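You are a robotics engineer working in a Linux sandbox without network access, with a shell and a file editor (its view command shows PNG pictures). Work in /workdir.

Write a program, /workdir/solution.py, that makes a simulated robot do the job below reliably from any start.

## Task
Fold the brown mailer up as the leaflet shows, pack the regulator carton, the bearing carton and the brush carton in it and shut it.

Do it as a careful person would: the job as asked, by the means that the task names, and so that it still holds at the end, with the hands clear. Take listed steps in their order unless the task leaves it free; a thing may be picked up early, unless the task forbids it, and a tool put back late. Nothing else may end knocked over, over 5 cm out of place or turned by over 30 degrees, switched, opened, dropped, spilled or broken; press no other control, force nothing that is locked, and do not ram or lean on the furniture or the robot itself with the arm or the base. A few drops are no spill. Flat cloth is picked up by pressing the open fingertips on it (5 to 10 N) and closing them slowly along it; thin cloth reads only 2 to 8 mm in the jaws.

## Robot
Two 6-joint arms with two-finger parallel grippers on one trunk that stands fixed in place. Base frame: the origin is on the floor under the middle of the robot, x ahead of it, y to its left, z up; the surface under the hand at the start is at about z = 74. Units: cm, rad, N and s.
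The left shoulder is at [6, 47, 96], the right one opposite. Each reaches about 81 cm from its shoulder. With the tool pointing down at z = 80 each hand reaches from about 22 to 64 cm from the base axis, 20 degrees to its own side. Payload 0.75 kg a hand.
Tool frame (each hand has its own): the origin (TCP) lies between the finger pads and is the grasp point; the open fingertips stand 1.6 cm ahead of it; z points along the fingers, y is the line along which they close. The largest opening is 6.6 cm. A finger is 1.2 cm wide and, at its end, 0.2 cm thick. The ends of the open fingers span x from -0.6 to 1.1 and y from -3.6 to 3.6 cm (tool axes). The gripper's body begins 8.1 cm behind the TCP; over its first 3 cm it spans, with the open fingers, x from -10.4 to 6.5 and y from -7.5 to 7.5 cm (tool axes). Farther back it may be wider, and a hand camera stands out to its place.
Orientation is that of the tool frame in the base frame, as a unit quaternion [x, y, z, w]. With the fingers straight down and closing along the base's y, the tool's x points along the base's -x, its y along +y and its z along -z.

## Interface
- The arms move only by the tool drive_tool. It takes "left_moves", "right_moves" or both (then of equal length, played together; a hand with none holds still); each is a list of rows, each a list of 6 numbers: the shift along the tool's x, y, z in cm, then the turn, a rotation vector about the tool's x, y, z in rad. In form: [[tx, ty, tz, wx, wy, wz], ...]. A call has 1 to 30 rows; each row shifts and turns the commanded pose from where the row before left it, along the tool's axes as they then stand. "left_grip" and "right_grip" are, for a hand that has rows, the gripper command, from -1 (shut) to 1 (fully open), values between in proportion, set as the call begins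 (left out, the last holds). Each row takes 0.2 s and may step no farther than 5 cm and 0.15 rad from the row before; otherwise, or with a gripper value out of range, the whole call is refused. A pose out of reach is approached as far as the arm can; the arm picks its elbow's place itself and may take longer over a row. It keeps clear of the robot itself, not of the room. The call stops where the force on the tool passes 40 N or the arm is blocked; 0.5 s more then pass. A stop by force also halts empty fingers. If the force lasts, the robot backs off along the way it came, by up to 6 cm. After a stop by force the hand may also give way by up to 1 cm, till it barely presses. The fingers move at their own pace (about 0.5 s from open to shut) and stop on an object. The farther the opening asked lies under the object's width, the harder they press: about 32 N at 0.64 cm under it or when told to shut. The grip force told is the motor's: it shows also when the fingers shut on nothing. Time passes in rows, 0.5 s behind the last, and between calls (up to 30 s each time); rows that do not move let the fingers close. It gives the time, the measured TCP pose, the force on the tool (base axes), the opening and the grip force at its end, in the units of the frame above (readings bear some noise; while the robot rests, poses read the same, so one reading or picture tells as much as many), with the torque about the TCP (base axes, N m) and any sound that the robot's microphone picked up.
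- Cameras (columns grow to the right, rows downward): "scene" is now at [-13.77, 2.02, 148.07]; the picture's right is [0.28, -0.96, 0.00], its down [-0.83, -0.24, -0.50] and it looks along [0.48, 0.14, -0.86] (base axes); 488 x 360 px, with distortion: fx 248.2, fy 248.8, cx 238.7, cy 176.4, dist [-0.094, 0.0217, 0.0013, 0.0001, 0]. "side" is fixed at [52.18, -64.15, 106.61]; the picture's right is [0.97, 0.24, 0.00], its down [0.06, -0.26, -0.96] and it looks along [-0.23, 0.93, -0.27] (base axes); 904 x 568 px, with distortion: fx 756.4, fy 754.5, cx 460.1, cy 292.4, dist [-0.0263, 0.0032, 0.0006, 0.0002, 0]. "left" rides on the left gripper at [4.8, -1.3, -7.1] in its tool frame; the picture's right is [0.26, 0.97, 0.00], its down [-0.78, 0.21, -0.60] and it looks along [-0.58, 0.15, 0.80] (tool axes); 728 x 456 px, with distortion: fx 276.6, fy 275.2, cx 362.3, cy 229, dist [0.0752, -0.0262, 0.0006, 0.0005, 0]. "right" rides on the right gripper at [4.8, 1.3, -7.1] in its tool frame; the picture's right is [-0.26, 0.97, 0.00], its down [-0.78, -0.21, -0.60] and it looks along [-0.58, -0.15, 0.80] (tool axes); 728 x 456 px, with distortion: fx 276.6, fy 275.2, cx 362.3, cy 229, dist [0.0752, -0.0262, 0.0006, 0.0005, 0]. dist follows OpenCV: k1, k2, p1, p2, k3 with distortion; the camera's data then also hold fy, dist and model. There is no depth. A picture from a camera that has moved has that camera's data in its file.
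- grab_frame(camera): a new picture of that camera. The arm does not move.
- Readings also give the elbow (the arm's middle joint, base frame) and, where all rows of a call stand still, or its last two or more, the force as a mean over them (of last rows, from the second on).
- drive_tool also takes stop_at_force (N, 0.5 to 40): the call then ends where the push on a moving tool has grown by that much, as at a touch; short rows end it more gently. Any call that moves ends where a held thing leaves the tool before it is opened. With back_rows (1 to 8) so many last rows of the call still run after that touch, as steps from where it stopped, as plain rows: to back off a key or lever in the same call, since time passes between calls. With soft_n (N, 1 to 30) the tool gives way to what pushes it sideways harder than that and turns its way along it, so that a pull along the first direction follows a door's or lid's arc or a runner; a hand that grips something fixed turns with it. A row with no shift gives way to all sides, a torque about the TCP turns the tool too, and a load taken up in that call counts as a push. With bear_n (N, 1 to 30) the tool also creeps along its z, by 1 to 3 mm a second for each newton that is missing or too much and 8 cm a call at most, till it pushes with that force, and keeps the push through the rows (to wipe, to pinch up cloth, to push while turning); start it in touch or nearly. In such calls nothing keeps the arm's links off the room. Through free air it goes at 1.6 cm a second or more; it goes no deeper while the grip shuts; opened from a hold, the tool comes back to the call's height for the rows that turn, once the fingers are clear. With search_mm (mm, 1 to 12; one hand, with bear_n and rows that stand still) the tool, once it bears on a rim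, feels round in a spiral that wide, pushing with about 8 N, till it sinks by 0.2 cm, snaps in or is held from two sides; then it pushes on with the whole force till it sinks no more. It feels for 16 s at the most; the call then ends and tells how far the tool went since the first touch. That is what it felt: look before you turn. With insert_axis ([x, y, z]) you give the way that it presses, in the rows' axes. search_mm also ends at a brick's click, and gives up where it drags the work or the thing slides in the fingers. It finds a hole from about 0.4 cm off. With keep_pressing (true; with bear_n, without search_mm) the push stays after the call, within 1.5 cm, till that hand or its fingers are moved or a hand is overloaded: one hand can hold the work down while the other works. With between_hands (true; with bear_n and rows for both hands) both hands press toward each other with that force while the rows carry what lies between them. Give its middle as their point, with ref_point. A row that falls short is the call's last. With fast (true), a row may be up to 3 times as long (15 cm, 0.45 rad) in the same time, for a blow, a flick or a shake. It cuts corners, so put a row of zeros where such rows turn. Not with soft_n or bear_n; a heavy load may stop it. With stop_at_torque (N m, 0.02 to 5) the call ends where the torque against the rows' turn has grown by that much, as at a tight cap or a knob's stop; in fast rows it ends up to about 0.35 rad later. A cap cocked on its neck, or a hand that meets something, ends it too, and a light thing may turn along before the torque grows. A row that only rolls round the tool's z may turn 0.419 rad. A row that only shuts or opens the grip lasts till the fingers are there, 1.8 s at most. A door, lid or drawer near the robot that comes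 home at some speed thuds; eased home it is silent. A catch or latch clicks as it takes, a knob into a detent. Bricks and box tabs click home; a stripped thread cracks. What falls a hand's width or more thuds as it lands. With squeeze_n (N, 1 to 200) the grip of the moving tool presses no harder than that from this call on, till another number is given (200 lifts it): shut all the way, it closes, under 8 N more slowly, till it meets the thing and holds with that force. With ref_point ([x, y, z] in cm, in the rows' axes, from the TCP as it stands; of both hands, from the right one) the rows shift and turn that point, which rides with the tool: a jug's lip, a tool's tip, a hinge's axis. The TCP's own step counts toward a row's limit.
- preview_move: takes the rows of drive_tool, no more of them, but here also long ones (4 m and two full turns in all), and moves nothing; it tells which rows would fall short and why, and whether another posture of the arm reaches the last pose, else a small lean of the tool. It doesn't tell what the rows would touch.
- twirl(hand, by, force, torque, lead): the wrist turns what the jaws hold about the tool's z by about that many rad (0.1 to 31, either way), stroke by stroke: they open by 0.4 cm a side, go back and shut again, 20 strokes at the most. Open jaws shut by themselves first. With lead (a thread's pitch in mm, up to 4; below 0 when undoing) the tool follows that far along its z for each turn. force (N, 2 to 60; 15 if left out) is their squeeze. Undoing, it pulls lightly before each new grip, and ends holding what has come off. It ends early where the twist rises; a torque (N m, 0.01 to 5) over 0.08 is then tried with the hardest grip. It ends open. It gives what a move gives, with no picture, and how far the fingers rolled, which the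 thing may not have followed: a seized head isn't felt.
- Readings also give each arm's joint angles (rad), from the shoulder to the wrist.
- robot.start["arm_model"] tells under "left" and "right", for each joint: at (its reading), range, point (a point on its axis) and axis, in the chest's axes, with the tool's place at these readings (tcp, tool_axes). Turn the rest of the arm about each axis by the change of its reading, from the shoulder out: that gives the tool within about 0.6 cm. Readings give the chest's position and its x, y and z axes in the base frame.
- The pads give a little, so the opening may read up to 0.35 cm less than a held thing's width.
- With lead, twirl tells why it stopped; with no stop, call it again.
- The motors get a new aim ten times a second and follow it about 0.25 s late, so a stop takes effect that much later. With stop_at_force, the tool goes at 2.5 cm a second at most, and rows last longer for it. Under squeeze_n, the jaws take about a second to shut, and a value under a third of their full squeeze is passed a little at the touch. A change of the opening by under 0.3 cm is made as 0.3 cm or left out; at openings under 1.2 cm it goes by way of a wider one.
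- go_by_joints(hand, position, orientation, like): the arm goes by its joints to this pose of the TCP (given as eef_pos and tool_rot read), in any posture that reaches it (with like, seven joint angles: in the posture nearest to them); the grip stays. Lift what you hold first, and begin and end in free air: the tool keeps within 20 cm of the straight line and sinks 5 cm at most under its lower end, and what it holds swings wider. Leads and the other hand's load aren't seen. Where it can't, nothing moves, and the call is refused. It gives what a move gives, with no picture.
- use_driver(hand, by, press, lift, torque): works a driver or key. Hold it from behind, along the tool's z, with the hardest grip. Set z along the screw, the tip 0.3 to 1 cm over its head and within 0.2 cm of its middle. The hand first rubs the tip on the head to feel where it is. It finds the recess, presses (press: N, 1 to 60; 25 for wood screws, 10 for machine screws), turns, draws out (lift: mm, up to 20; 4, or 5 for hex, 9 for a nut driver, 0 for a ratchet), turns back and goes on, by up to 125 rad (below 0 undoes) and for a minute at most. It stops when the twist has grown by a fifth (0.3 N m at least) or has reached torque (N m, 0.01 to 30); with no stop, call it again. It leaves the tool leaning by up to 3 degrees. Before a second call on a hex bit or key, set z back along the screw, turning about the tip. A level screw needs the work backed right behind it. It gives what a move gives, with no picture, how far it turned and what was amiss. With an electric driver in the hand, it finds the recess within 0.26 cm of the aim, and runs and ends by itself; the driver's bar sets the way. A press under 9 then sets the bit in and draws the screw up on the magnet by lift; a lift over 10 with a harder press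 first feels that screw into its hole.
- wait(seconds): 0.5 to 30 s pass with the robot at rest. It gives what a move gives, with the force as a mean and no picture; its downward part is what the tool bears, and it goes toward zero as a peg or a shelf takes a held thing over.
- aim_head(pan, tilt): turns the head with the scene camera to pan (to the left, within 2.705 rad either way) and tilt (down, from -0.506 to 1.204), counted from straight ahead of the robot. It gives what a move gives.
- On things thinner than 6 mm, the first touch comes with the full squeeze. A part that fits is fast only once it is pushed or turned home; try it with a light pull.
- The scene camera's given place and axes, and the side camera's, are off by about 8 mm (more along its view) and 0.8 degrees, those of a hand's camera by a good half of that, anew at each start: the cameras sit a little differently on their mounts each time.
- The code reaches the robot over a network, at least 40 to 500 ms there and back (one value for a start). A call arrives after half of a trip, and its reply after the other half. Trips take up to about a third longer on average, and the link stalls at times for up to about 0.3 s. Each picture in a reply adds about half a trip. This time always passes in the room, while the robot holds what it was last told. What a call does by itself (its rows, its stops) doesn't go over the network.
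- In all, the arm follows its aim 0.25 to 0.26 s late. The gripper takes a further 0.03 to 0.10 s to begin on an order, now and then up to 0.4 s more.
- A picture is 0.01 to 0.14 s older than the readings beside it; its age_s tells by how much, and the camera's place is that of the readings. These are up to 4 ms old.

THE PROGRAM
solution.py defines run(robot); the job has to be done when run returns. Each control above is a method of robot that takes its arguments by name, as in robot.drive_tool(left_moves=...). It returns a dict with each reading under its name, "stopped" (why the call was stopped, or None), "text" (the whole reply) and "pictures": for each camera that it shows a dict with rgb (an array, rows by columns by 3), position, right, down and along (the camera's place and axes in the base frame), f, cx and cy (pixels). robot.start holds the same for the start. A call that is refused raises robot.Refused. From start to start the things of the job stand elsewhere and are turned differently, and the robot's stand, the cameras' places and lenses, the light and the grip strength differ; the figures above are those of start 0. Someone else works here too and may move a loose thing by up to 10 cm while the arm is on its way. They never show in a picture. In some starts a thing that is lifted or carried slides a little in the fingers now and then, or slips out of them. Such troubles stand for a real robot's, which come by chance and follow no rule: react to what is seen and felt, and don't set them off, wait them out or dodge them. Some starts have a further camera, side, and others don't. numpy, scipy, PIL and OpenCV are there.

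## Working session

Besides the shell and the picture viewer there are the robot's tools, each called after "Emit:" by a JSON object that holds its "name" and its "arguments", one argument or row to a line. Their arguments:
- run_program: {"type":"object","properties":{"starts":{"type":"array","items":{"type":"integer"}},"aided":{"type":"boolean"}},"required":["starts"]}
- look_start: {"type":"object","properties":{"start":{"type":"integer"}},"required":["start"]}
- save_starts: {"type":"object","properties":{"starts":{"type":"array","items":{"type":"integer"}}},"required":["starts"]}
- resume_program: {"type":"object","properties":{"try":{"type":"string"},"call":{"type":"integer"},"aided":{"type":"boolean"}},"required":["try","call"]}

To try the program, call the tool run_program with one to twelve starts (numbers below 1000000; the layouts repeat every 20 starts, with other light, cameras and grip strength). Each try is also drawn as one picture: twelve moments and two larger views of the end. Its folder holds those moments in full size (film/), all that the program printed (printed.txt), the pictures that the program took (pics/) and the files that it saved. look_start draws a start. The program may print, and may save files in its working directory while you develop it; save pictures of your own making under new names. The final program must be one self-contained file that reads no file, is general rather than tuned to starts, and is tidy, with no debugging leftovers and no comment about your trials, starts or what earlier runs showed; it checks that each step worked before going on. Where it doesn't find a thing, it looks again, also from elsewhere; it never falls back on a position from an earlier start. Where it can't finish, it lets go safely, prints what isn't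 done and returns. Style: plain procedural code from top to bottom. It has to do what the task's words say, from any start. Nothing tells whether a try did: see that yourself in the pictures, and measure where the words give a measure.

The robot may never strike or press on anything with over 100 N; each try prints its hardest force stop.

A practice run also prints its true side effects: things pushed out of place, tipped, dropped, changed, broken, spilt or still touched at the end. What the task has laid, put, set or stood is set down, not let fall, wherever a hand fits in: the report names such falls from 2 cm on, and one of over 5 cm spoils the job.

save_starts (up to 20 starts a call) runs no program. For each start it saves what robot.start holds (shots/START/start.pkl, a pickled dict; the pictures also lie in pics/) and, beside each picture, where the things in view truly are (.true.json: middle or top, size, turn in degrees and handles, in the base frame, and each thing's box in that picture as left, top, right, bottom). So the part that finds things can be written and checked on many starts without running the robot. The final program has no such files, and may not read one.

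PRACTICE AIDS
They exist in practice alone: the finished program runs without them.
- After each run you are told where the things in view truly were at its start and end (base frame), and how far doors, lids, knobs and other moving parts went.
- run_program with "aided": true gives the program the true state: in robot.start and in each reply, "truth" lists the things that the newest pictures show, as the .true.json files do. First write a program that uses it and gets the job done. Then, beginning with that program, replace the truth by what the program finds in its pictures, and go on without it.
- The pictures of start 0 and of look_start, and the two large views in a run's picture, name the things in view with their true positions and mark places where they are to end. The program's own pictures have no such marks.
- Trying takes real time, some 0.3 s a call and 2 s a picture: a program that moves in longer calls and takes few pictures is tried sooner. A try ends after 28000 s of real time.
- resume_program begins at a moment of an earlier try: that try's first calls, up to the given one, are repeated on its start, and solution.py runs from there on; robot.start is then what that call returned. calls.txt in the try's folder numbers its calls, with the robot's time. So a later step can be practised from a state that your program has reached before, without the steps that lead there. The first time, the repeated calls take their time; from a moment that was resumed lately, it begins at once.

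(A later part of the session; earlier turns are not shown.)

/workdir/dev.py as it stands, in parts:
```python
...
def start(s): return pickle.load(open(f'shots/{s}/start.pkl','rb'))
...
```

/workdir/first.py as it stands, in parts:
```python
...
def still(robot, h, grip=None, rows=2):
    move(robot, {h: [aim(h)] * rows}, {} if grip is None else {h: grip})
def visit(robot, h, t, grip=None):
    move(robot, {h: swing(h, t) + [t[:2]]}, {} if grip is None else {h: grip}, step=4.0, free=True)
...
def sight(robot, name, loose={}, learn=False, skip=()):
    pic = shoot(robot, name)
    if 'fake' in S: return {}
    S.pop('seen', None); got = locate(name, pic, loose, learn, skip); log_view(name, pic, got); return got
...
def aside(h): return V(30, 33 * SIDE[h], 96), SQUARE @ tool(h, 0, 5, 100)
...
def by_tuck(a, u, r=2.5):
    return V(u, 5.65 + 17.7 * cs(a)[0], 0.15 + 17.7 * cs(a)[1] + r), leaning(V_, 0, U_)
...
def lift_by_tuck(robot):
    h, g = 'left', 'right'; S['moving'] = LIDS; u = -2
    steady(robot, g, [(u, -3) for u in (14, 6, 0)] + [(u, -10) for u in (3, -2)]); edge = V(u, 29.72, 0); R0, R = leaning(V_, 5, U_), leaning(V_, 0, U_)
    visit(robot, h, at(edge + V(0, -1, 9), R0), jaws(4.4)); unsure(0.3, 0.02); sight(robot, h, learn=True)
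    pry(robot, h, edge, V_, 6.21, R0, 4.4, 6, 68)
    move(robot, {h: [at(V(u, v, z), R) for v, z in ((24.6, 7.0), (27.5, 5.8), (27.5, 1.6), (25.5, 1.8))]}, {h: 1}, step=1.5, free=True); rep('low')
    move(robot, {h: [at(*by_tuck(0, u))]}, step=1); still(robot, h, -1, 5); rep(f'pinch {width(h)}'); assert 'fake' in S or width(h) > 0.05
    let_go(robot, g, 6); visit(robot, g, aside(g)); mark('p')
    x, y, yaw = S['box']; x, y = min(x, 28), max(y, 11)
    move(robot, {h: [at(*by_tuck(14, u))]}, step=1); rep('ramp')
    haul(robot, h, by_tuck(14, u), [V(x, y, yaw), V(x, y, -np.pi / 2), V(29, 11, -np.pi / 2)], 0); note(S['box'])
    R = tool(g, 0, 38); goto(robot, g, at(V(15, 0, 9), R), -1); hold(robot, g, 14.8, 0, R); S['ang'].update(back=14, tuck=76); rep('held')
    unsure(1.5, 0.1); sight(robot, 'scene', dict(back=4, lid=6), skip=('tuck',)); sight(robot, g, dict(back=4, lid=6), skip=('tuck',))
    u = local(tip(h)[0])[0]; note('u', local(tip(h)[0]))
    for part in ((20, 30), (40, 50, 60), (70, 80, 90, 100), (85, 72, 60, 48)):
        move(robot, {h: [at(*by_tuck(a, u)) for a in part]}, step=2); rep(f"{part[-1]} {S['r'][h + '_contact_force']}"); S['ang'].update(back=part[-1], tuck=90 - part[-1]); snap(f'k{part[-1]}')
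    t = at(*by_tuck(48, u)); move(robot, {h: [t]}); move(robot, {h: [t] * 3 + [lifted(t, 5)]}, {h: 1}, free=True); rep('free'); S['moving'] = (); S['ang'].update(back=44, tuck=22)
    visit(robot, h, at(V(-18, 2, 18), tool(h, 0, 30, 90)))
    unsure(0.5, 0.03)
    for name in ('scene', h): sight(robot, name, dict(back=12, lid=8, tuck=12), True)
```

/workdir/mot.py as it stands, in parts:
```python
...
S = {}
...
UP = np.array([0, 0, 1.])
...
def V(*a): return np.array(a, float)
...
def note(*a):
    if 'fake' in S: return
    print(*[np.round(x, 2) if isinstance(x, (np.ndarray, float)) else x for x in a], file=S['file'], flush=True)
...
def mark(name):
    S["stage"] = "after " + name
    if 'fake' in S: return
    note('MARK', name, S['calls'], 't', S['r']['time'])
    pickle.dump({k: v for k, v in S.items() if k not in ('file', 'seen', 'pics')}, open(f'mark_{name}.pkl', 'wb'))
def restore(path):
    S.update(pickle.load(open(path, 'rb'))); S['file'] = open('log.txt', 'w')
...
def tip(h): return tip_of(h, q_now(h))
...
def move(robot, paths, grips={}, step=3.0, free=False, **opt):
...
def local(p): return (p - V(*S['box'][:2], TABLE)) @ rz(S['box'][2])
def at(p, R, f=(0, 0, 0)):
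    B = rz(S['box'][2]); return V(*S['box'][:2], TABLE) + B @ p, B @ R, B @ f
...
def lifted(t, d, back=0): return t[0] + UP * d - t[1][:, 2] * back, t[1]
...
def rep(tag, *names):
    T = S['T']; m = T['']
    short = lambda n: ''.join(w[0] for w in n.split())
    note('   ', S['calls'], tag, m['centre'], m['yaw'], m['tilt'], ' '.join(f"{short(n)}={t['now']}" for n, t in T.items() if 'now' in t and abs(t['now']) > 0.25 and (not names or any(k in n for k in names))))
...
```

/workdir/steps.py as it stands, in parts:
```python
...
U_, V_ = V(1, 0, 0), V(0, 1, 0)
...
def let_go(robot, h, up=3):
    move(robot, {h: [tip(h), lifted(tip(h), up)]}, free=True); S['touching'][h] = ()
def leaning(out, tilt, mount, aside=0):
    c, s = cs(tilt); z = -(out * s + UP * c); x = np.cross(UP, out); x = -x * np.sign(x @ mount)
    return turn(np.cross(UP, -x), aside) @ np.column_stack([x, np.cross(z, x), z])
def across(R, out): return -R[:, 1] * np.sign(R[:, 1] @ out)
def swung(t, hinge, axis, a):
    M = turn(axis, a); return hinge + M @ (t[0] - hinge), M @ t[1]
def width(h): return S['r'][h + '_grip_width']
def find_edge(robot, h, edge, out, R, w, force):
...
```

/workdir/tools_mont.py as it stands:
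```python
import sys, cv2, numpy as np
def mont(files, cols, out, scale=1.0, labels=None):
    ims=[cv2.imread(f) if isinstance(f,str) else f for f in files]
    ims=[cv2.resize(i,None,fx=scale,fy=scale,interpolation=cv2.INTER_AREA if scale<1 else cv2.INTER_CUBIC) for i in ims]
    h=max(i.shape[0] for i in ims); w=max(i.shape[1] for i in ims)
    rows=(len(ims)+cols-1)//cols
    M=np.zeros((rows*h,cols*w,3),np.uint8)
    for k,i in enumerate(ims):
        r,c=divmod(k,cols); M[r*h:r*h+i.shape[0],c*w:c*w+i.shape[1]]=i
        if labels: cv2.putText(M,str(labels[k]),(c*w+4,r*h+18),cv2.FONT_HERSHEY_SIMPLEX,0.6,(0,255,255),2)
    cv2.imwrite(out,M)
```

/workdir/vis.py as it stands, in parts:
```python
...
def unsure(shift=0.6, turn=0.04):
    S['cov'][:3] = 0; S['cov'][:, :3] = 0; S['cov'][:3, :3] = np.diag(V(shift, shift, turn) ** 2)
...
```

```bash
cd /workdir; cat dry.py views.py show.py dev.py solution.py; cat runs/036_start10/solution.py
```

```text
import numpy as np, cv2, sys, importlib
from kin import *
from geo import *
import mot
from mot import S
from dev import start, truth
def hexa(a, b, n=0.7):
    # a,b = (x0,x1,y0,y1,z) two end rectangles; surface samples
    out = []
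    for t in np.linspace(0, 1, max(2, int(abs(a[4]-b[4])/n)+2)):
        x0, x1, y0, y1, z = np.array(a)*(1-t)+np.array(b)*t
        X, Y = np.meshgrid(np.linspace(x0, x1, max(2, int(abs(x1-x0)/n)+2)), np.linspace(y0, y1, max(2, int(abs(y1-y0)/n)+2)))
        k = np.ones(X.shape, bool)
        if 0 < t < 1: k[1:-1, 1:-1] = False
        out.append(np.c_[X[k], Y[k], np.full(k.sum(), z)])
    return np.vstack(out)
FING = np.vstack([hexa((-.6, .6, 0, .2, 1.6), (-2.6, 3.0, 0.1, 2.5, -3.7), .5), hexa((-2.6, 3.0, .1, 2.5, -3.7), (-2.6, 3.0, .1, 2.5, -8), .8)])
BODY = np.vstack([hexa((-3.5, 3.5, -7.5, 7.5, -8), (-3.5, 3.5, -7.5, 7.5, -10.5)), hexa((3.5, 6.5, -2.8, 2.8, -8), (3.5, 6.5, -2.8, 2.8, -10)),
    hexa((-12, -4, -2.7, 2.7, -9.3), (-12, -4, -2.7, 2.7, -14)), hexa((-3, 3, -3, 3, -10.5), (-3, 3, -3, 3, -22), 1.2)])
def cloud(p, R, w):
    F = np.vstack([FING+[0, w/2, 0], (FING+[0, w/2, 0])*[1, -1, 1]])
    return F@R.T+p, BODY@R.T+p
def pdist(P, name, ang):
    R, t = fold(name, ang); Q = (P-t)@R; V = np.array(PANELS[name][3], float); A = V; B = np.roll(V, -1, 0); D = B-A
    d = Q[:, None, :2]-A; k = np.clip((d*D).sum(-1)/((D*D).sum(-1)+1e-9), 0, 1)
    e = np.linalg.norm(d-k[..., None]*D, axis=-1).min(1)
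    cr = ((A[:, 1] > Q[:, None, 1]) != (B[:, 1] > Q[:, None, 1])) & (d[..., 0] < D[:, 0]*d[..., 1]/np.where(D[:, 1] == 0, 1e-9, D[:, 1]))
    e[cr.sum(1) % 2 == 1] = 0
    return np.hypot(e, Q[:, 2]-0.15).min()-0.15
class Fake:
    class Refused(Exception): pass
    def __init__(s, n):
        s.start = start(n); s.q = {h: joints(s.start, h) for h in SIDE}; s.cmd = {h: pose(s.start, h) for h in SIDE}; s.w = {h: 6.6 for h in SIDE}; s.t = 0; s.shots = []; s.truth = list(truth(n).values()); s.start['truth'] = s.truth
    def reply(s):
        r = dict(time=s.t, stopped=None, text='', truth=s.truth, pictures={})
        for h in SIDE:
            q = S['aim'][h]-S['off'][h]; p, R = fk(h, q)
            r.update({h+'_eef_pos': p, h+'_tool_rot': Rot.from_matrix(R).as_quat(), h+'_joint angles': np.insert(q, 2, 0), h+'_grip_width': s.w[h], h+'_contact_force': -S['push'][h], h+'_finger_force': 0.0})
        return r
    def drive_tool(s, **a):
        n = max(len(a.get(h+'_moves', [])) for h in SIDE); s.t += 0.2*n+0.7; worst = {}
        for h in SIDE:
            if h+'_grip' in a: s.w[h] = 3.3*(a[h+'_grip']+1)
            for m in a.get(h+'_moves', []):
                if np.linalg.norm(m[:3]) > 5 or np.linalg.norm(m[3:]) > 0.15: print('   !!! ROW TOO LONG', h, m)
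        from scipy.spatial import cKDTree
        rows = S['rows']; c = S['box']; B = rz(c[2]); C = np.array([c[0], c[1], 74.])
        for i in range(n):
            cl = {}
            for h in SIDE:
                q = rows[h][i] if h in rows else S['aim'][h]
                cl[h] = cloud(*fk(h, q), s.w[h])
                if h not in rows: continue
                e, w, _, _ = fk(h, q, True); worst[h[0]+':reach'] = min(worst.get(h[0]+':reach', 99), 60.6-np.linalg.norm(w-shoulder(h)))
                worst[h[0]+':q5'] = min(worst.get(h[0]+':q5', 99), abs(q[4])*5)
                A = np.vstack(cl[h])
                worst[h[0]+':beam'] = min(worst.get(h[0]+':beam', 99), np.hypot(np.maximum(A[:, 0]-17.7, 0), np.maximum(A[:, 2]-83.3, 0)).min())
                worst[h[0]+':table'] = min(worst.get(h[0]+':table', 99), cl[h][1][:, 2].min()-76)
                if i % 2 == 0 or i == n-1:
                  for part, P in zip('fb', cl[h]):
                    P = (P-C)@B
                    for name in PANELS:
                        if name in S['touching'].get(h, ()) and part == 'f' or corners(name, S['ang'])[:, 2].max() < 0.5 or name in S['moving']: continue
                        k = h[0]+part+':'+name; worst[k] = min(worst.get(k, 99), pdist(P, name, S['ang']))
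            worst['hands'] = min(worst.get('hands', 99), cKDTree(np.vstack(cl['left'])).query(np.vstack(cl['right']), distance_upper_bound=5)[0].min())
        bad = {k: round(float(v), 1) for k, v in worst.items() if v < 1.0}
        if bad: print('   call', S['calls']+1, S.get('stage'), bad)
        return s.reply()
    def wait(s, seconds): return s.reply()
    def grab_frame(s, camera):
        r = s.reply(); r['pictures'] = {camera: None}; return r
    def check(s, tag):
        c = S['box']; B = rz(c[2]); C = np.array([c[0], c[1], 74.]); out = {}
        for h in SIDE:
            for part, P in zip('fb', cloud(*fk(h, S['aim'][h]), s.w[h])):
                for name in PANELS:
                    if corners(name, S['ang'])[:, 2].max() > 0.5:
                        d = pdist((P-C)@B, name, S['ang'])
                        if d < 1: out[h[0]+part+':'+name] = round(float(d), 1)
        print('   snap', tag, out)
    def snap(s, tag):
        c = S['box']; B = rz(c[2]); C = np.array([c[0], c[1], 74.]); k = 7; ims = []
        for ax in (np.array([[1, 0, 0], [0, -1, 0]]), np.array([[1, 0, 0], [0, 0, -1]]), np.array([[0, 1, 0], [0, 0, -1]])):
            top = ax[1, 1] != 0; im = np.full((330, 420 if ax[0, 0] else 330, 3), 255, np.uint8)
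            px = lambda P: ((P@ax.T)*k+[im.shape[1]/2, 200 if top else 310]).round().astype(np.int32)
            beam = (np.array([[17.7, y, z] for y, z in ((-40, 77), (50, 77), (50, 83.3), (-40, 83.3))])-C)@B
            cv2.polylines(im, [px(beam)], True, (160, 160, 160))
            for h, col in (('left', (255, 120, 0)), ('right', (0, 150, 0))):
                for x, y in px((np.vstack(cloud(*fk(h, S['aim'][h]), s.w[h]))-C)@B): cv2.circle(im, (int(x), int(y)), 0, col)
            for name in PANELS: cv2.polylines(im, [px(corners(name, S['ang']))], True, (0, 0, 200))
            ims.append(im)
        im = np.hstack(ims); cv2.putText(im, tag, (5, 15), 0, 0.5, (0, 0, 0)); s.shots.append(im)
if __name__ == '__main__':
    r = Fake(int(sys.argv[1])); S['fake'] = r; r.want = sys.argv[2:]
    import solution
    try: solution.run(r)
    except ValueError as e:
        import traceback; print([(f.name, f.lineno) for f in traceback.extract_tb(e.__traceback__)][1:-2], e)
    finally:
        print('time', round(r.t), 'calls', S['calls'])
        if r.shots: cv2.imwrite('tmp/d.png', np.vstack(r.shots))
import sys,glob,cv2,numpy as np
from tools_mont import mont
d=sorted(glob.glob('runs/'+sys.argv[1]+'*'))[-1]; fs=sorted(glob.glob(d+'/view_*.jpg')); fs=eval('fs['+sys.argv[2]+']') if ':' in sys.argv[2] else [f for f in fs if int(f[-7:-4]) in eval('['+sys.argv[2]+']')]
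w=int(sys.argv[4]) if len(sys.argv)>4 else 440; n=int(sys.argv[3]); ims=[cv2.resize(cv2.imread(f),(w,w*456//728),interpolation=cv2.INTER_AREA) for f in fs]
ims+=[ims[0]*0]*(-len(ims)%n); cv2.imwrite('tmp/a.png',np.vstack([np.hstack(ims[i:i+n]) for i in range(0,len(ims),n)]))
import sys,glob,os,cv2
from tools_mont import mont
# usage: show.py [run-glob] cam cols scale [x0 y0 x1 y1] ; newest run by default
a=sys.argv[1:]
d=sorted(glob.glob('runs/'+(a[0] if a[0]!='-' else '')+'*'))[-1]
fs=[f for f in sorted(glob.glob(d+'/pics/*.png')) if any(f.endswith('_'+c+'.png') for c in a[1].split(',')) and not os.path.basename(f).startswith('000')]
sel=os.environ.get('SEL')
if sel: fs=eval('fs['+sel+']') if ':' in sel else [f for f in fs if int(os.path.basename(f).split('_')[0]) in eval('['+sel+']')]
ims=[cv2.imread(f) for f in fs]
if len(a)>4: x0,y0,x1,y1=map(int,a[4:8]); ims=[i[y0:y1,x0:x1] for i in ims]
mont(ims,int(a[2]),'tmp/a.png',scale=float(a[3]),labels=[os.path.basename(f)[:-4] for f in fs]); print(d,len(fs))
import json,glob,pickle,numpy as np,cv2
from tools_mont import mont
def project(cam,P):
    P=np.asarray(P,float)-np.asarray(cam['position'])
    x=P@np.asarray(cam['right']); y=P@np.asarray(cam['down']); z=P@np.asarray(cam['along'])
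    z=np.where(z>1e-3,z,np.nan)
    x=x/z;y=y/z;r2=x*x+y*y
    k1,k2,p1,p2,k3=cam['dist']
    r2=np.where(r2<2.9,r2,np.nan)
    g=1+k1*r2+k2*r2*r2+k3*r2**3
    xd=x*g+2*p1*x*y+p2*(r2+2*x*x); yd=y*g+p1*(r2+2*y*y)+2*p2*x*y
    return np.stack([cam['f']*xd+cam['cx'],cam['fy']*yd+cam['cy']],-1)
def loadcam(png):
    c=json.load(open(png[:-4]+'.json')); c['rgb']=cv2.imread(png)[:,:,::-1].copy(); return c
def truth(s):
    T={}
    for f in glob.glob(f'shots/{s}/pics/*.true.json'):
        for t in json.load(open(f))['things']: T[t['name']]=t
    return T
def start(s): return pickle.load(open(f'shots/{s}/start.pkl','rb'))
def warp(cam,G):
    uv=np.nan_to_num(project(cam,G),nan=-10).astype(np.float32)
    return cv2.remap(cam['rgb'],uv[...,0],uv[...,1],cv2.INTER_LINEAR)
import sys; sys.path.insert(0,'/workdir')
from first import *
def run(robot):
    begin(robot); survey(robot); mark('v')
    lift_by_tuck(robot); mark('k')
import sys; sys.path.insert(0,'/workdir')
from steps import *
def run(robot):
    begin(robot)
    S['off']={'left':np.radians([0.3,-0.3,0.3,-0.4,-0.9,-0.6]),'right':np.radians([-1.5,0.7,-1,2.1,2.6,0.7])}
    S['aim']={h:q_now(h) for h in SIDE}
    S['box']=V(35.5,1.3,np.radians(-92.65))
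    lift_back(robot); mark('b'); fetch(robot,V(38.5,7,np.radians(-90))); mark('c')
    overfold_back(robot); mark('d'); fold_front(robot); mark('f'); S['ang'].update(backearL=-33,backearR=-33,frontearL=-11,frontearR=-11,back=92)
    goto(robot,'left',at(V(-20,-6,14),tool('left',0,25,90)))
    push_ear(robot,'left',1); push_ear(robot,'left',-1); mark('e2')
    home(robot,'left'); hold_front(robot,'left'); let_go(robot,'right',8); mark('e3')
    push_ear(robot,'right',1); push_ear(robot,'right',-1); home(robot,'right'); look(robot,'side'); mark('e4')
    raise_side(robot,'right'); mark('s1'); right_back(robot,'right'); mark('rb')
    roll_side(robot,'right'); look(robot,'side'); mark('s2')
```

```bash
cd /workdir; python views.py 046_start0 : 4 400; ls runs/046_start0 runs/046_start0/film; cat runs/045_start7/log.txt | cut -c1-220 | tail -40; cat runs/045_start0/log.txt | cut -c1-220 | tail -14
```

```text
runs/046_start0:
calls.txt
film
film.png
log.txt
mark_v.pkl
pics
printed.txt
solution.py
view_001.jpg
view_001.pkl
view_002.jpg
view_002.pkl
view_003.jpg
view_003.pkl
view_004.jpg
view_004.pkl
view_005.jpg
view_005.pkl
view_006.jpg
view_006.pkl
view_007.jpg
view_007.pkl
view_008.jpg
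view_008.pkl
view_009.jpg
view_009.pkl
view_010.jpg
view_010.pkl
view_011.jpg
view_011.pkl
view_012.jpg
view_012.pkl

runs/046_start0/film:
00_0s.png
01_9s.png
02_10s.png
03_18s.png
04_25s.png
05_37s.png
06_45s.png
07_62s.png
08_70s.png
09_75s.png
10_88s.png
11_91s.png
  view 5 left {'points': 165.0, 'share': 0.88} [36.19 25.08 -8.45] err [-0.01  0.08  1.55]
  view 6 left {'points': 165.0, 'share': 0.88} [36.15 25.08 -8.48] err [-0.05  0.08  1.52]
  view 7 left {'points': 164.0, 'share': 0.89} [36.14 25.03 -8.43] err [-0.06  0.03  1.57]
  view 8 right None [36.14 25.03 -8.43] err [-0.06  0.03  1.57]
  view 9 right None [36.14 25.03 -8.43] err [-0.06  0.03  1.57]
  view 10 right None [36.14 25.03 -8.43] err [-0.06  0.03  1.57]
  view 11 right None [36.14 25.03 -8.43] err [-0.06  0.03  1.57]
  view 12 right None [36.14 25.03 -8.43] err [-0.06  0.03  1.57]
  view 13 right None [36.14 25.03 -8.43] err [-0.06  0.03  1.57]
fix [0.69 0.49 0.36 0.22 0.26 0.07] [0. 0. 0. 0. 0. 0.] [-0.    0.05 -0.81] [0. 0. 0.] [0.28 0.34 0.01]
MARK v 16 t 61.3
steady 32 -2 -10 90
  view 14 left {'points': 165.0, 'share': 0.88} [36.39 24.74 -8.13] err [ 0.19 -0.26  1.87]
  edge 0.66 -0.01 z -0.14 -0.33 load 6.0 4.1
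   force 7.5 load 4.5 [ 0.    0.03 -0.01]
   force 9.5 load 4.5 [ 0.01  0.02 -0.01]
   force 11.5 load 6.0 [ 0.02 -0.   -0.01]
    29 6 load 6.0 [ 0.03 -0.04  0.7 ] [36.2, 25.0, 74.2] -10.0 0 bw=0.6
    30 12 load 6.0 [ 0.03 -0.04  1.21] [36.2, 25.0, 74.2] -10.0 0 bw=1.1
    31 25 load 8.0 [-0.04 -0.23  2.69] [36.1, 25.0, 74.1] -10.0 0 bw=1.3
    32 36 load 6.0 [-0.03 -0.37  3.72] [36.1, 25.0, 74.1] -10.0 0 bw=1.5
    33 68 load 6.0 [-0.02 -2.27  4.9 ] [36.1, 25.0, 74.2] -10.0 0 
    34 low [36.1, 25.0, 74.2] -10.0 0 tf=26.1
    36 pinch 0.19 [36.1, 25.0, 74.2] -10.0 0 tf=88.2
MARK p 38 t 108.0
    39 ramp [36.2, 24.7, 74.5] -9.0 2 bw=3.4 rbe=0.4 row=0.4 l=4.4 tf=79.1
    41 carried [29.0, 12.9, 74.4] -92.0 2 bw=3.6 rbe=0.4 l=4.8 tf=77.4
[29.   11.   -1.57]
    45 held [29.0, 12.9, 74.5] -92.0 2 bw=3.3 rbe=0.4 row=-2.2 rwt=-1.2 rfe=0.4 l=4.8 riw=1.5 tf=77.6
  view 15 scene {'points': 140.0, 'share': 0.54} [ 29.47  13.02 -91.4 ] err [0.47 0.12 0.6 ]
  view 16 right None [ 29.47  13.02 -91.4 ] err [0.47 0.12 0.6 ]
u [-0.78 22.46  6.47]
    47 30 [7.7, -7.3, -1.4] [28.5, 12.8, 75.2] -91.0 7 bw=7.9 rbe=0.4 row=-7.4 fw=3.5 rwt=-1.0 rfe=0.4 l=6.4 riw=2.3 tf=67.5
    48 60 [8.4, -4.1, 2.2] [27.5, 12.7, 75.6] -88.0 11 bw=24.2 rbe=0.4 row=-11.0 fw=7.8 rwt=-0.6 rfe=0.4 l=12.0 riw=2.5 tf=44.3
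    49 95 [5.1, -0.2, 8.0] [27.5, 12.8, 74.2] -87.0 0 bw=73.3 rbe=0.4 fw=1.3 rwt=-2.2 rfe=0.4 l=12.0 riw=2.6 tf=7.2
    50 48 [-6.2, 3.5, -0.3] [28.4, 12.8, 74.8] -90.0 4 bw=33.9 rbe=0.4 row=-3.7 fw=2.0 rwt=-1.7 rfe=0.4 l=3.0 riw=2.5 tf=48.1
    52 free [28.5, 12.8, 74.5] -91.0 3 bw=29.3 rbe=0.4 row=-2.6 fw=1.9 rwt=-1.7 rfe=0.3 l=0.7 riw=2.5 tf=35.3
  view 17 scene {'points': 143.0, 'share': 0.48} [ 29.18  13.01 -89.49] err [0.68 0.21 1.51]
  view 18 left None [ 29.18  13.01 -89.49] err [0.68 0.21 1.51]
MARK k 54 t 145.9
fix [ 1.19 -0.47  0.95  0.69  0.19 -1.2 ] [ 1.49  0.71  0.   -0.64 -0.26 -0.5 ] [ 0.38  0.31 -1.12] [ 0.24 -0.18  0.16] [0.18 0.13 0.  ]
MARK v 15 t 59.4
steady 15 14 -3 90
  view 14 left {'points': 169.0, 'share': 0.9} [ 29.24  13.75 -47.  ] err [0.34 0.15 1.  ]
21 l aim [-2.   28.43  1.19] err [ 0.62 -0.78  1.57] F [ 1.  0. -2.] w 4.4 stopped in row 3 (left hand): the force on the tool passed its limit at 40 N (the readings are from after the 
  edge 0.56 -0.77 z 0.23 -0.02 load 1.0 1.1
   force 11 load 5.5 [ 0.1  -0.77  0.02]
    26 6 load 2.5 [-0.11 -1.82  0.2 ] [28.3, 12.5, 74.1] -47.0 0 
    27 12 load 1.0 [ 0.2  -2.68  0.87] [27.8, 11.8, 74.2] -47.0 0 
    28 25 load 0.0 [ 0.67 -3.97  2.38] [27.3, 11.1, 74.2] -47.0 0 
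    29 36 load 0.0 [ 0.61 -4.19  3.34] [27.3, 11.1, 74.2] -47.0 0 
    30 68 load 0.0 [ 0.06 -4.52  4.57] [27.3, 11.1, 74.2] -47.0 0 
    31 low [27.3, 11.1, 74.2] -47.0 0 
    33 pinch 0.0 [27.3, 11.1, 74.2] -47.0 0 
```

View /workdir/tmp/a.png

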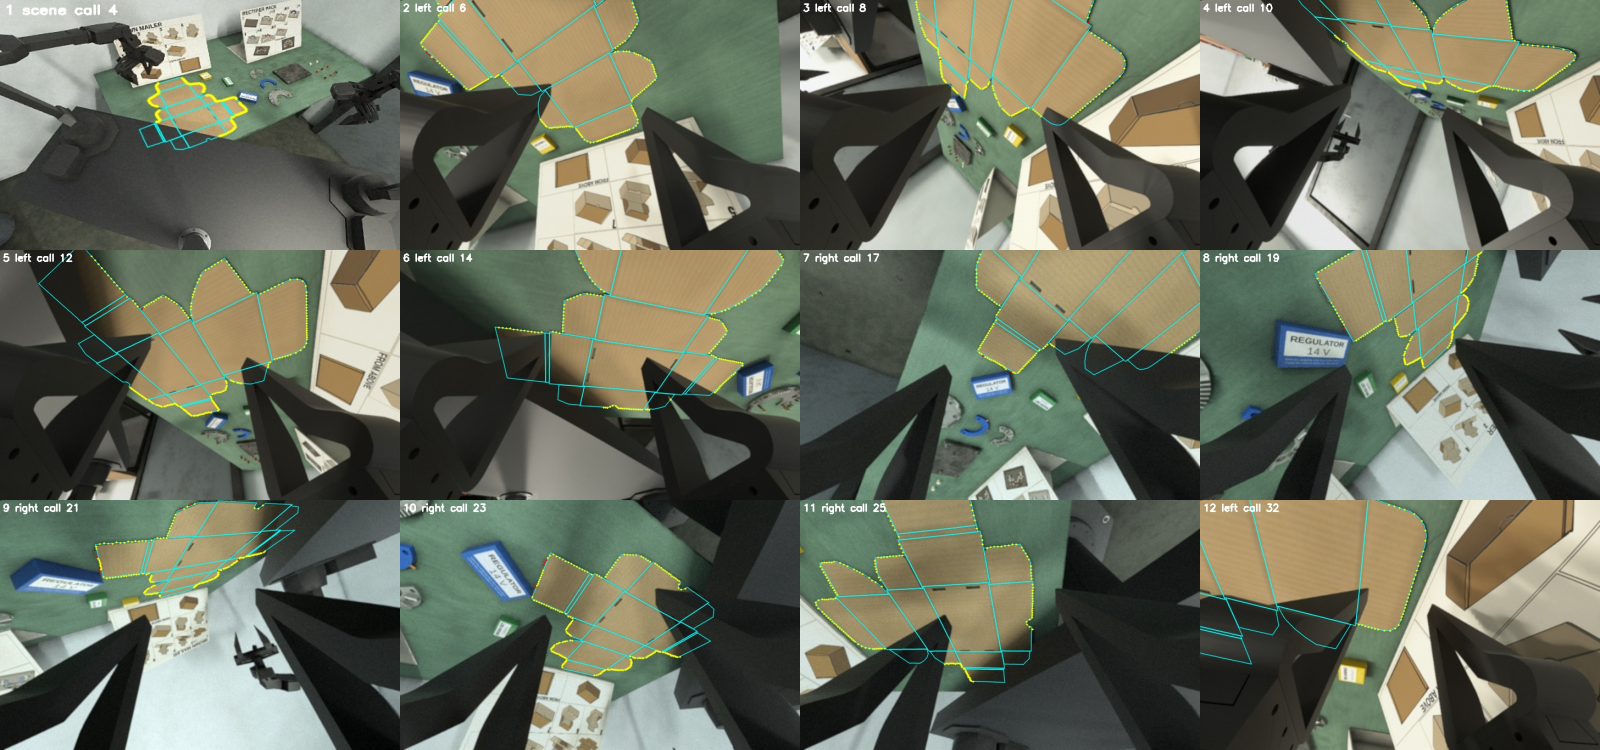

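View /workdir/runs/046_start0/film.png

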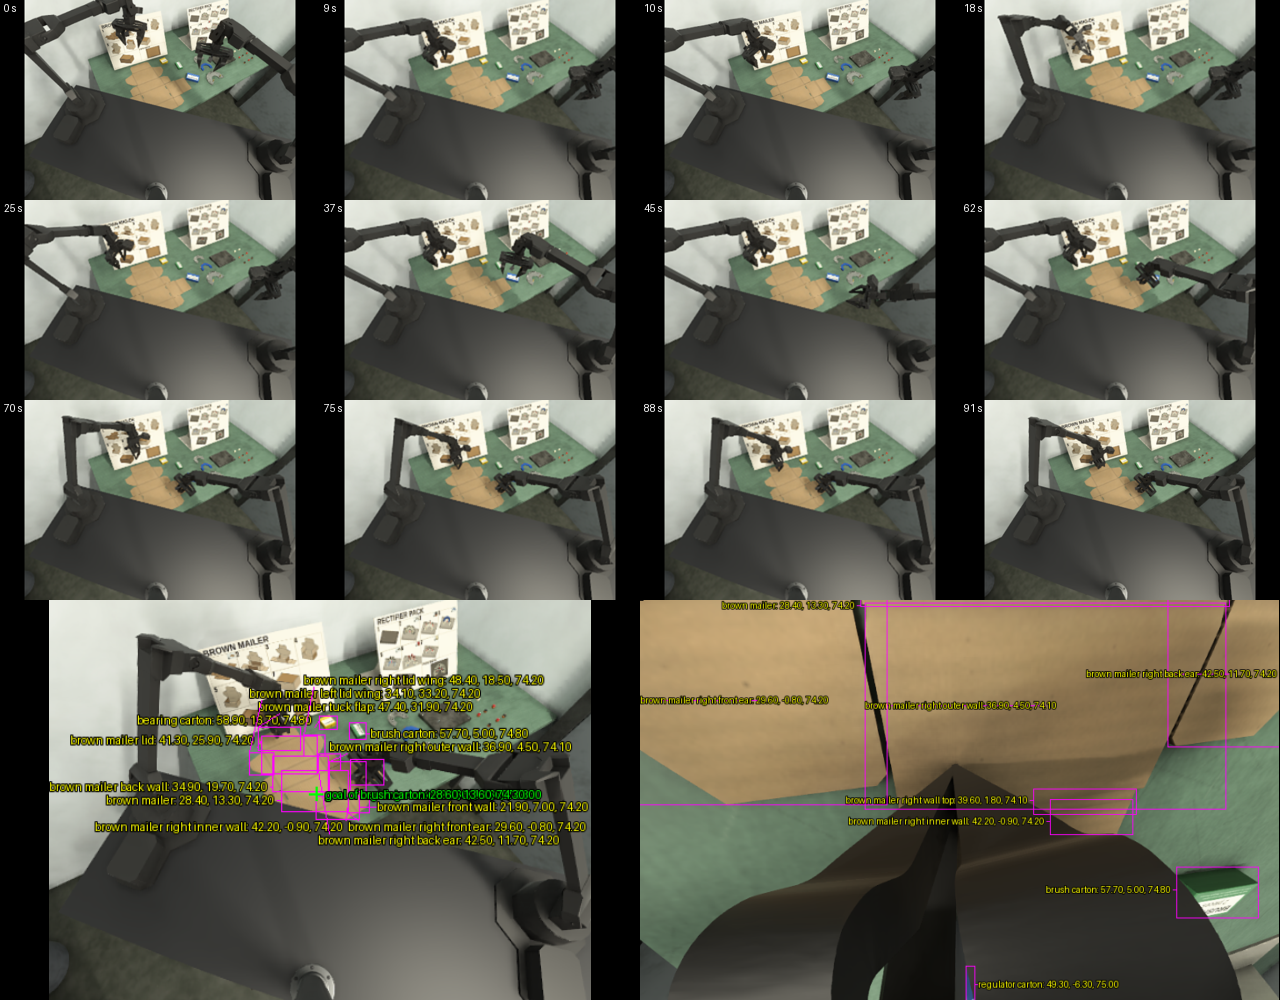

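```bash
cd /workdir; cat runs/046_start0/printed.txt | head -40; tail -22 runs/046_start0/calls.txt | cut -c1-200; python - <<'E'
import json
T=json.load(open('shots/0/pics/000_scene.true.json'))
for t in T['things']:
    if 'mailer' in t['name']: print({k:v for k,v in t.items() if k!='box'})
E
```

```text
Traceback (most recent call last):
  File "solution.py", line 5, in run
    lift_by_tuck(robot); mark('k')
    ~~~~~~~~~~~~^^^^^^^
  File "/workdir/first.py", line 70, in lift_by_tuck
    move(robot, {h: [at(*by_tuck(0, u))]}, step=1); still(robot, h, -1, 5); rep(f'pinch {width(h)}'); assert 'fake' in S or width(h) > 0.05
                                                                                                             ^^^^^^^^^^^^^^^^^^^^^^^^^^^^^^
AssertionError
25 52.8 s grab_frame
26 56.5 s drive_tool
27 62.5 s drive_tool
28 63.9 s drive_tool
29 65.0 s drive_tool
30 66.0 s drive_tool
31 69.5 s drive_tool
32 69.6 s grab_frame
33 70.9 s drive_tool
34 72.0 s drive_tool
35 72.8 s drive_tool
36 74.5 s drive_tool
37 75.3 s drive_tool
38 76.0 s drive_tool
39 77.4 s drive_tool
40 78.8 s drive_tool
41 80.5 s drive_tool
42 82.1 s drive_tool
43 85.1 s drive_tool
44 87.6 s drive_tool
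45 88.8 s drive_tool
46 90.8 s drive_tool
{'name': 'brown mailer', 'centre': [28.9, 13.6, 74.1], 'size': [17.6, 11.3, 0.3], 'yaw': -48.0, 'tilt': 0, 'foot_top_z': [74.0, 74.3]}
{'name': 'brown mailer inside', 'top': [29.2, 13.8, 74.3], 'size': [13.2, 8.6], 'yaw': -48.0}
{'name': 'brown mailer right front ear', 'centre': [29.6, -0.6, 74.1], 'handles': [[31.2, -1.8, 74.1]], 'moves': 'turns', 'axis': [-0.74, -0.67, 0.0], 'pivot': [27.8, 1.1, 74.1], 'now': -0.0, 'shut_open': [90.0, 0.0]}
{'name': 'brown mailer right inner wall', 'centre': [42.2, -1.1, 74.1], 'handles': [[43.9, -3.1, 74.1]], 'moves': 'turns', 'axis': [-0.74, -0.67, 0.0], 'pivot': [39.9, 1.4, 74.1], 'now': 0.0, 'shut_open': [90.0, 0.0]}
{'name': 'brown mailer right wall top', 'centre': [39.7, 1.6, 74.1], 'moves': 'turns', 'axis': [-0.74, -0.67, 0.0], 'pivot': [39.5, 1.9, 74.1], 'now': 0.0, 'shut_open': [90.0, 0.0]}
{'name': 'brown mailer right outer wall', 'centre': [37.2, 4.4, 74.1], 'moves': 'turns', 'axis': [-0.74, -0.67, 0.0], 'pivot': [34.8, 7.0, 74.1], 'now': -0.0, 'shut_open': [90.0, 0.0]}
{'name': 'brown mailer left lid wing', 'centre': [35.5, 33.3, 74.1], 'handles': [[34.5, 36.0, 74.1]], 'moves': 'turns', 'axis': [0.74, 0.67, 0.0], 'pivot': [37.1, 31.3, 74.1], 'now': 0.0, 'shut_open': [90.0, 0.0]}
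{'name': 'brown mailer left back ear', 'centre': [28.2, 27.8, 74.1], 'handles': [[26.7, 28.9, 74.1]], 'moves': 'turns', 'axis': [0.74, 0.67, 0.0], 'pivot': [30.1, 26.0, 74.1], 'now': 0.0, 'shut_open': [90.0, 0.0]}
{'name': 'brown mailer lid', 'centre': [42.4, 25.6, 74.1], 'moves': 'turns', 'axis': [0.67, -0.74, 0.0], 'pivot': [38.3, 22.0, 74.1], 'now': -0.0, 'shut_open': [90.0, 0.0]}
{'name': 'brown mailer back wall', 'centre': [35.7, 19.7, 74.1], 'moves': 'turns', 'axis': [0.67, -0.74, 0.0], 'pivot': [33.1, 17.4, 74.1], 'now': -0.0, 'shut_open': [90.0, 0.0]}
{'name': 'brown mailer front wall', 'centre': [22.2, 7.5, 74.1], 'moves': 'turns', 'axis': [-0.67, 0.74, 0.0], 'pivot': [24.7, 9.8, 74.1], 'now': 0.0, 'shut_open': [90.0, 0.0]}
{'name': 'brown mailer tuck flap', 'centre': [48.7, 31.4, 74.1], 'handles': [[50.4, 32.9, 74.1]], 'moves': 'turns', 'axis': [0.67, -0.74, 0.0], 'pivot': [46.4, 29.3, 74.1], 'now': -0.0, 'shut_open': [90.0, 0.0]}
{'name': 'brown mailer left outer wall', 'centre': [20.7, 22.7, 74.1], 'moves': 'turns', 'axis': [0.74, 0.67, 0.0], 'pivot': [23.0, 20.1, 74.1], 'now': -0.0, 'shut_open': [90.0, 0.0]}
```

```bash
cd /workdir; cat >> steps.py <<'E'
def rock(robot, h, edge, out, mount, upto=48, aside=0):
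    p, R, slack = find_edge(robot, h, edge, out, leaning(out, 5, mount, aside), 6.6, 5); axis = np.cross(out, UP)
    level = swung((p, R), p - across(R, out) * 3.3, axis, 2.8); heel = level[0] + across(level[1], out) * 3.45
    way = lambda a: at(*swung(level, heel, axis, a), -14 * UP - 3 * out)
    move(robot, {h: [way(0)] * 2}); rep(f"level {(local(tip(h)[0]) - level[0]).round(2)} w {width(h)}")
    move(robot, {h: [way(0)] * 3}, {h: -1}, squeeze_n=9); rep(f"squeezed {(local(tip(h)[0]) - level[0]).round(2)} w {width(h)} {S['r'][h + '_finger_force']}")
    for part in ((3, 6, 9), (13, 17, 21), (26, 31, 36), (42, upto)):
        move(robot, {h: [way(a) for a in part]}); rep(f"{part[-1]} {(local(tip(h)[0]) - local(way(part[-1])[0])).round(2)} w {width(h)} {S['r'][h + '_finger_force']}")
    move(robot, {h: [way(upto)[:2]] * 2 + [lifted(way(upto), 2.5), at(p + 6 * UP, R)]}, {h: 1}, squeeze_n=200, free=True); rep('set')
E
python - <<'E'
s=open('/workdir/first.py').read()
a=s.index("    visit(robot, h, at(edge + V(0, -1, 9), R0)"); b=s.index("    let_go(robot, g, 6); visit(robot, g, aside(g)); mark('p')")
s=s[:a]+'''    for attempt in range(3):
        visit(robot, h, at(edge + V(0, -3, 9), R0), 1); unsure(0.3, 0.02); sight(robot, h, learn=True, skip=('tuck',) * attempt)
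        rock(robot, h, edge, V_, U_)
        move(robot, {h: [at(V(u, v, z), R) for v, z in ((27.3, 5.0), (27.3, 1.1), (25.6, 1.5))]}, {h: 1}, step=1.5, free=True); rep('low')
        move(robot, {h: [at(*by_tuck(0, u))]}, step=1); still(robot, h, -1, 5); rep(f'pinch {width(h)}')
        if 'fake' in S or width(h) > 0.05: break
        move(robot, {h: [tip(h)] * 3 + [lifted(tip(h), 5)]}, {h: 1}, free=True)
    else: raise ValueError('no tuck')
'''+s[b:]
open('/workdir/first.py','w').write(s)
E
for s in 0 6 7 17 3 8; do echo == $s; python dry.py $s 2>&1 | cut -c1-200 | tail -12; done
```

```text
== 0
   snap k30 {'lf:tuck': -0.1}
   snap k60 {'lf:tuck': -0.1}
   snap k100 {'lf:tuck': -0.1, 'rb:wingR': 0.9}
   snap k48 {'lf:tuck': -0.1}
time 129 calls 64
== 6
   snap k30 {'lf:tuck': -0.1}
   snap k60 {'lf:tuck': -0.1}
   snap k100 {'lf:tuck': -0.1, 'rb:wingR': 0.9}
   snap k48 {'lf:tuck': -0.1}
time 140 calls 66
== 7
   snap k30 {'lf:tuck': -0.1}
   snap k60 {'lf:tuck': -0.1}
   snap k100 {'lf:tuck': -0.1, 'rb:wingR': 0.9}
   snap k48 {'lf:tuck': -0.1}
time 138 calls 66
== 17
   snap k30 {'lf:tuck': -0.1}
   snap k60 {'lf:tuck': -0.1}
   snap k100 {'lf:tuck': -0.1, 'rb:wingR': 0.9}
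   snap k48 {'lf:tuck': -0.1}
time 131 calls 65
== 3
   snap k30 {'lf:tuck': -0.1}
   snap k60 {'lf:tuck': -0.1}
   snap k100 {'lf:tuck': -0.1, 'rb:wingR': 0.9}
   snap k48 {'lf:tuck': -0.1}
time 127 calls 64
== 8
   snap k30 {'lf:tuck': -0.1}
   snap k60 {'lf:tuck': -0.1}
   snap k100 {'lf:tuck': -0.1, 'rb:wingR': 0.9}
   snap k48 {'lf:tuck': -0.1}
time 133 calls 65
```

```bash
cd /workdir; cat >> mot.py <<'E'
def resume(robot):
    import glob
    key = lambda r: np.r_[r['left_eef_pos'], r['right_eef_pos']]
    for f in sorted(glob.glob('/workdir/runs/*/mark_*.pkl'), reverse=True):
        s = pickle.load(open(f, 'rb'))
        if abs(s['r']['time'] - robot.start['time']) < 3 and abs(key(s['r']) - key(robot.start)).max() < 0.06:
            restore(f); note('resumed', f); return f.split('mark_')[1][:-4]
    raise ValueError('no mark')
E
cat > solution.py <<'E'
import sys; sys.path.insert(0,'/workdir')
from first import *
def run(robot):
    resume(robot)
    lift_by_tuck(robot); mark('k')
E
```

```text
(no output)
```

Emit:
{"name": "resume_program", "arguments": {
  "try": "runs/046_start0",
  "call": 26,
  "aided": true
}}

```text
start 0: the program ran to its end; ended at 132 s after 39 calls; force stops 0; side effects: mailer right side is still touched; mailer right roll is still touched; picture: runs/047_start0/film.png
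truly, at the start (base frame, cm): brown mailer middle [28.9, 13.6, 74.1], turned -48.0 degrees; regulator carton middle [49.3, -6.3, 75.0], turned 87.0 degrees; brown mailer inside top [29.2, 13.8, 74.3], turned -48.0 degrees; bearing carton middle [58.9, 16.7, 74.8], turned 136.0 degrees; brush carton middle [57.7, 5.0, 74.8], turned -144.0 degrees; brown mailer right front ear middle [29.6, -0.6, 74.1], turned to -0.0 degrees (shut 90.0, open 0.0); brown mailer right inner wall middle [42.2, -1.1, 74.1], turned to 0.0 degrees (shut 90.0, open 0.0); brown mailer right wall top middle [39.7, 1.6, 74.1], turned to 0.0 degrees (shut 90.0, open 0.0); brown mailer right outer wall middle [37.2, 4.4, 74.1], turned to -0.0 degrees (shut 90.0, open 0.0); brown mailer left lid wing middle [35.5, 33.3, 74.1], turned to 0.0 degrees (shut 90.0, open 0.0); brown mailer left back ear middle [28.2, 27.8, 74.1], turned to 0.0 degrees (shut 90.0, open 0.0); brown mailer lid middle [42.4, 25.6, 74.1], turned to -0.0 degrees (shut 90.0, open 0.0); brown mailer back wall middle [35.7, 19.7, 74.1], turned to -0.0 degrees (shut 90.0, open 0.0); brown mailer front wall middle [22.2, 7.5, 74.1], turned to 0.0 degrees (shut 90.0, open 0.0); brown mailer tuck flap middle [48.7, 31.4, 74.1], turned to -0.0 degrees (shut 90.0, open 0.0); brown mailer left outer wall middle [20.7, 22.7, 74.1], turned to -0.0 degrees (shut 90.0, open 0.0)
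truly, at the end (base frame, cm): brown mailer middle [28.2, 11.7, 74.2], turned -91.0 degrees; regulator carton middle [49.4, -6.8, 75.0], turned 90.0 degrees; brown mailer inside top [28.6, 11.7, 74.3], turned -91.0 degrees; bearing carton middle [58.9, 16.7, 74.8], turned 136.0 degrees; brush carton middle [57.7, 5.0, 74.8], turned -144.0 degrees; brown mailer right wall top middle [28.0, -4.4, 74.1], turned to 1.9 degrees (shut 90.0, open 0.0); brown mailer right inner wall middle [27.9, -8.1, 74.3], turned to -0.0 degrees (shut 90.0, open 0.0); brown mailer right outer wall middle [28.0, -0.6, 74.1], turned to -0.2 degrees (shut 90.0, open 0.0); brown mailer right back ear middle [36.7, 0.6, 75.6], turned to 0.5 degrees (shut 90.0, open 0.0); brown mailer right front ear middle [19.1, 0.9, 74.2], turned to 0.6 degrees (shut 90.0, open 0.0); brown mailer right lid wing middle [43.6, 1.2, 81.2], turned to 1.2 degrees (shut 90.0, open 0.0); brown mailer back wall middle [37.0, 11.6, 75.7], turned to 25.7 degrees (shut 90.0, open 0.0); brown mailer left inner wall middle [28.6, 31.5, 74.2], turned to -0.0 degrees (shut 90.0, open 0.0); brown mailer left wall top middle [28.5, 27.8, 74.2], turned to -0.0 degrees (shut 90.0, open 0.0); brown mailer front wall middle [19.2, 11.9, 74.2], turned to 1.1 degrees (shut 90.0, open 0.0); brown mailer left lid wing middle [44.0, 21.7, 81.2], turned to 0.1 degrees (shut 90.0, open 0.0)
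truly, parts that move: brown mailer right front ear turns from 90 (shut) to 0 (open) degrees: -0 at the start, -0 to 0.6 on the way, 0.6 at the end; brown mailer right inner wall turns from 90 (shut) to 0 (open) degrees: 0 at the start, 0 to 0 on the way, -0 at the end; brown mailer right wall top turns from 90 (shut) to 0 (open) degrees: 0 at the start, 0 to 1.9 on the way, 1.9 at the end; brown mailer right outer wall turns from 90 (shut) to 0 (open) degrees: -0 at the start, -0.9 to 0.6 on the way, -0.2 at the end; brown mailer left lid wing turns from 90 (shut) to 0 (open) degrees: 0 at the start, 0 to 0.1 on the way, 0.1 at the end; brown mailer left back ear turns from 90 (shut) to 0 (open) degrees: 0 at the start, 0 to 0 on the way, 0 at the end; brown mailer lid turns from 90 (shut) to 0 (open) degrees: -0 at the start, -0 to 50.3 on the way, 21.4 at the end; brown mailer back wall turns from 90 (shut) to 0 (open) degrees: -0 at the start, -0.1 to 66.8 on the way, 25.7 at the end
```

```bash
cd /workdir; cat $(ls -d runs/* | tail -1)/log.txt | cut -c1-220
```

```text
resumed /workdir/runs/046_start0/mark_v.pkl
steady 15 14 -3 90
  view 12 left {'points': 72.0, 'share': 0.57} [ 28.83  13.64 -47.94] err [-0.07  0.04  0.06]
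  edge 0.78 0.43 z 0.16 0.17 load 0.0 0.1
    37 level [-0.01 -0.03  0.  ] w 6.61 [28.9, 13.6, 74.2] -48.0 0 rwt=1.1
    38 squeezed [ 0.03 -0.14 -0.03] w 6.08 8.7 [28.9, 13.6, 74.2] -48.0 0 rwt=1.1
    39 9 [ 0.   -0.15 -0.09] w 6.05 7.9 [28.9, 13.6, 74.2] -48.0 0 rwt=1.1 tf=8.7
    40 21 [ 0.02 -0.18 -0.11] w 6.02 7.1 [28.9, 13.6, 74.2] -48.0 0 rwt=1.1 tf=20.4
    41 36 [ 0.04 -0.17 -0.18] w 5.99 6.3 [28.9, 13.6, 74.2] -48.0 0 rwt=1.2 tf=35.5
    42 48 [ 0.03 -0.18 -0.24] w 5.99 6.6 [28.9, 13.6, 74.2] -48.0 0 rwt=1.2 tf=47.3
    43 set [28.9, 13.6, 74.2] -48.0 0 rwt=1.4 tf=18.4
    44 low [28.9, 13.6, 74.2] -48.0 0 rwt=1.4 l=0.5 tf=18.9
    46 pinch 0.28 [28.8, 13.5, 74.2] -48.0 0 rwt=1.4 tf=83.8
MARK p 48 t 101.7
    49 ramp [28.7, 13.1, 74.3] -48.0 1 rwt=1.3 l=4.9 bw=3.7 tf=79.7 rlw=0.3 rbe=0.5
    50 carried [28.4, 11.8, 74.4] -92.0 1 rwt=1.3 l=5.1 bw=3.6 tf=79.2 rlw=0.9 rbe=0.5
[29.   11.   -1.57]
    54 held [28.5, 11.7, 74.2] -92.0 1 rfe=0.6 rwt=1.0 row=0.5 l=5.3 bw=5.5 tf=78.5 rlw=1.1 rbe=0.5
  view 13 scene {'points': 131.0, 'share': 0.51} [ 28.31  11.81 -92.02] err [-0.19  0.11 -0.02]
  view 14 right {'points': 52.0, 'share': 0.38, 'back': 5.89, 'lid': 3.19} [ 28.32  11.8  -91.94] err [-0.18  0.1   0.06]
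u [-2.18 23.37  6.99]
    57 30 [9.5, -8.2, -1.0] [28.3, 11.7, 74.2] -91.0 0 rfe=0.6 rwt=1.9 row=-0.4 l=14.9 bw=15.5 tf=61.5 rlw=1.2 rbe=0.5
    58 60 [8.3, -5.8, 1.6] [28.2, 11.7, 74.2] -91.0 0 rfe=0.6 rwt=1.9 row=-0.7 l=38.5 bw=30.5 fw=1.1 tf=23.3 rlw=1.2 rbe=0.5
    59 100 [4.2, -4.4, 2.9] [28.2, 11.7, 74.2] -91.0 0 rfe=0.6 rwt=1.9 row=-0.9 l=50.3 bw=66.8 fw=1.1 tf=-24.5 rlw=1.2 rbe=0.5
    60 48 [-4.1, 4.6, 0.5] [28.2, 11.7, 74.2] -91.0 0 rfe=0.6 rwt=1.9 l=33.3 bw=23.2 fw=1.1 tf=33.9 rlw=1.2 rbe=0.5
    62 free [28.2, 11.7, 74.2] -91.0 0 rfe=0.6 rwt=1.9 l=21.4 bw=25.7 fw=1.1 tf=4.9 rlw=1.2 rbe=0.5
  view 15 scene {'points': 155.0, 'share': 0.51} [ 28.04  11.75 -91.16] err [-0.16  0.05 -0.16]
  view 16 left {'points': 122.0, 'share': 0.49, 'back': 26.73, 'lid': 20.22, 'tuck': 3.65} [ 28.02  11.72 -90.98] err [-0.18  0.02  0.02]
MARK k 65 t 131.9
```

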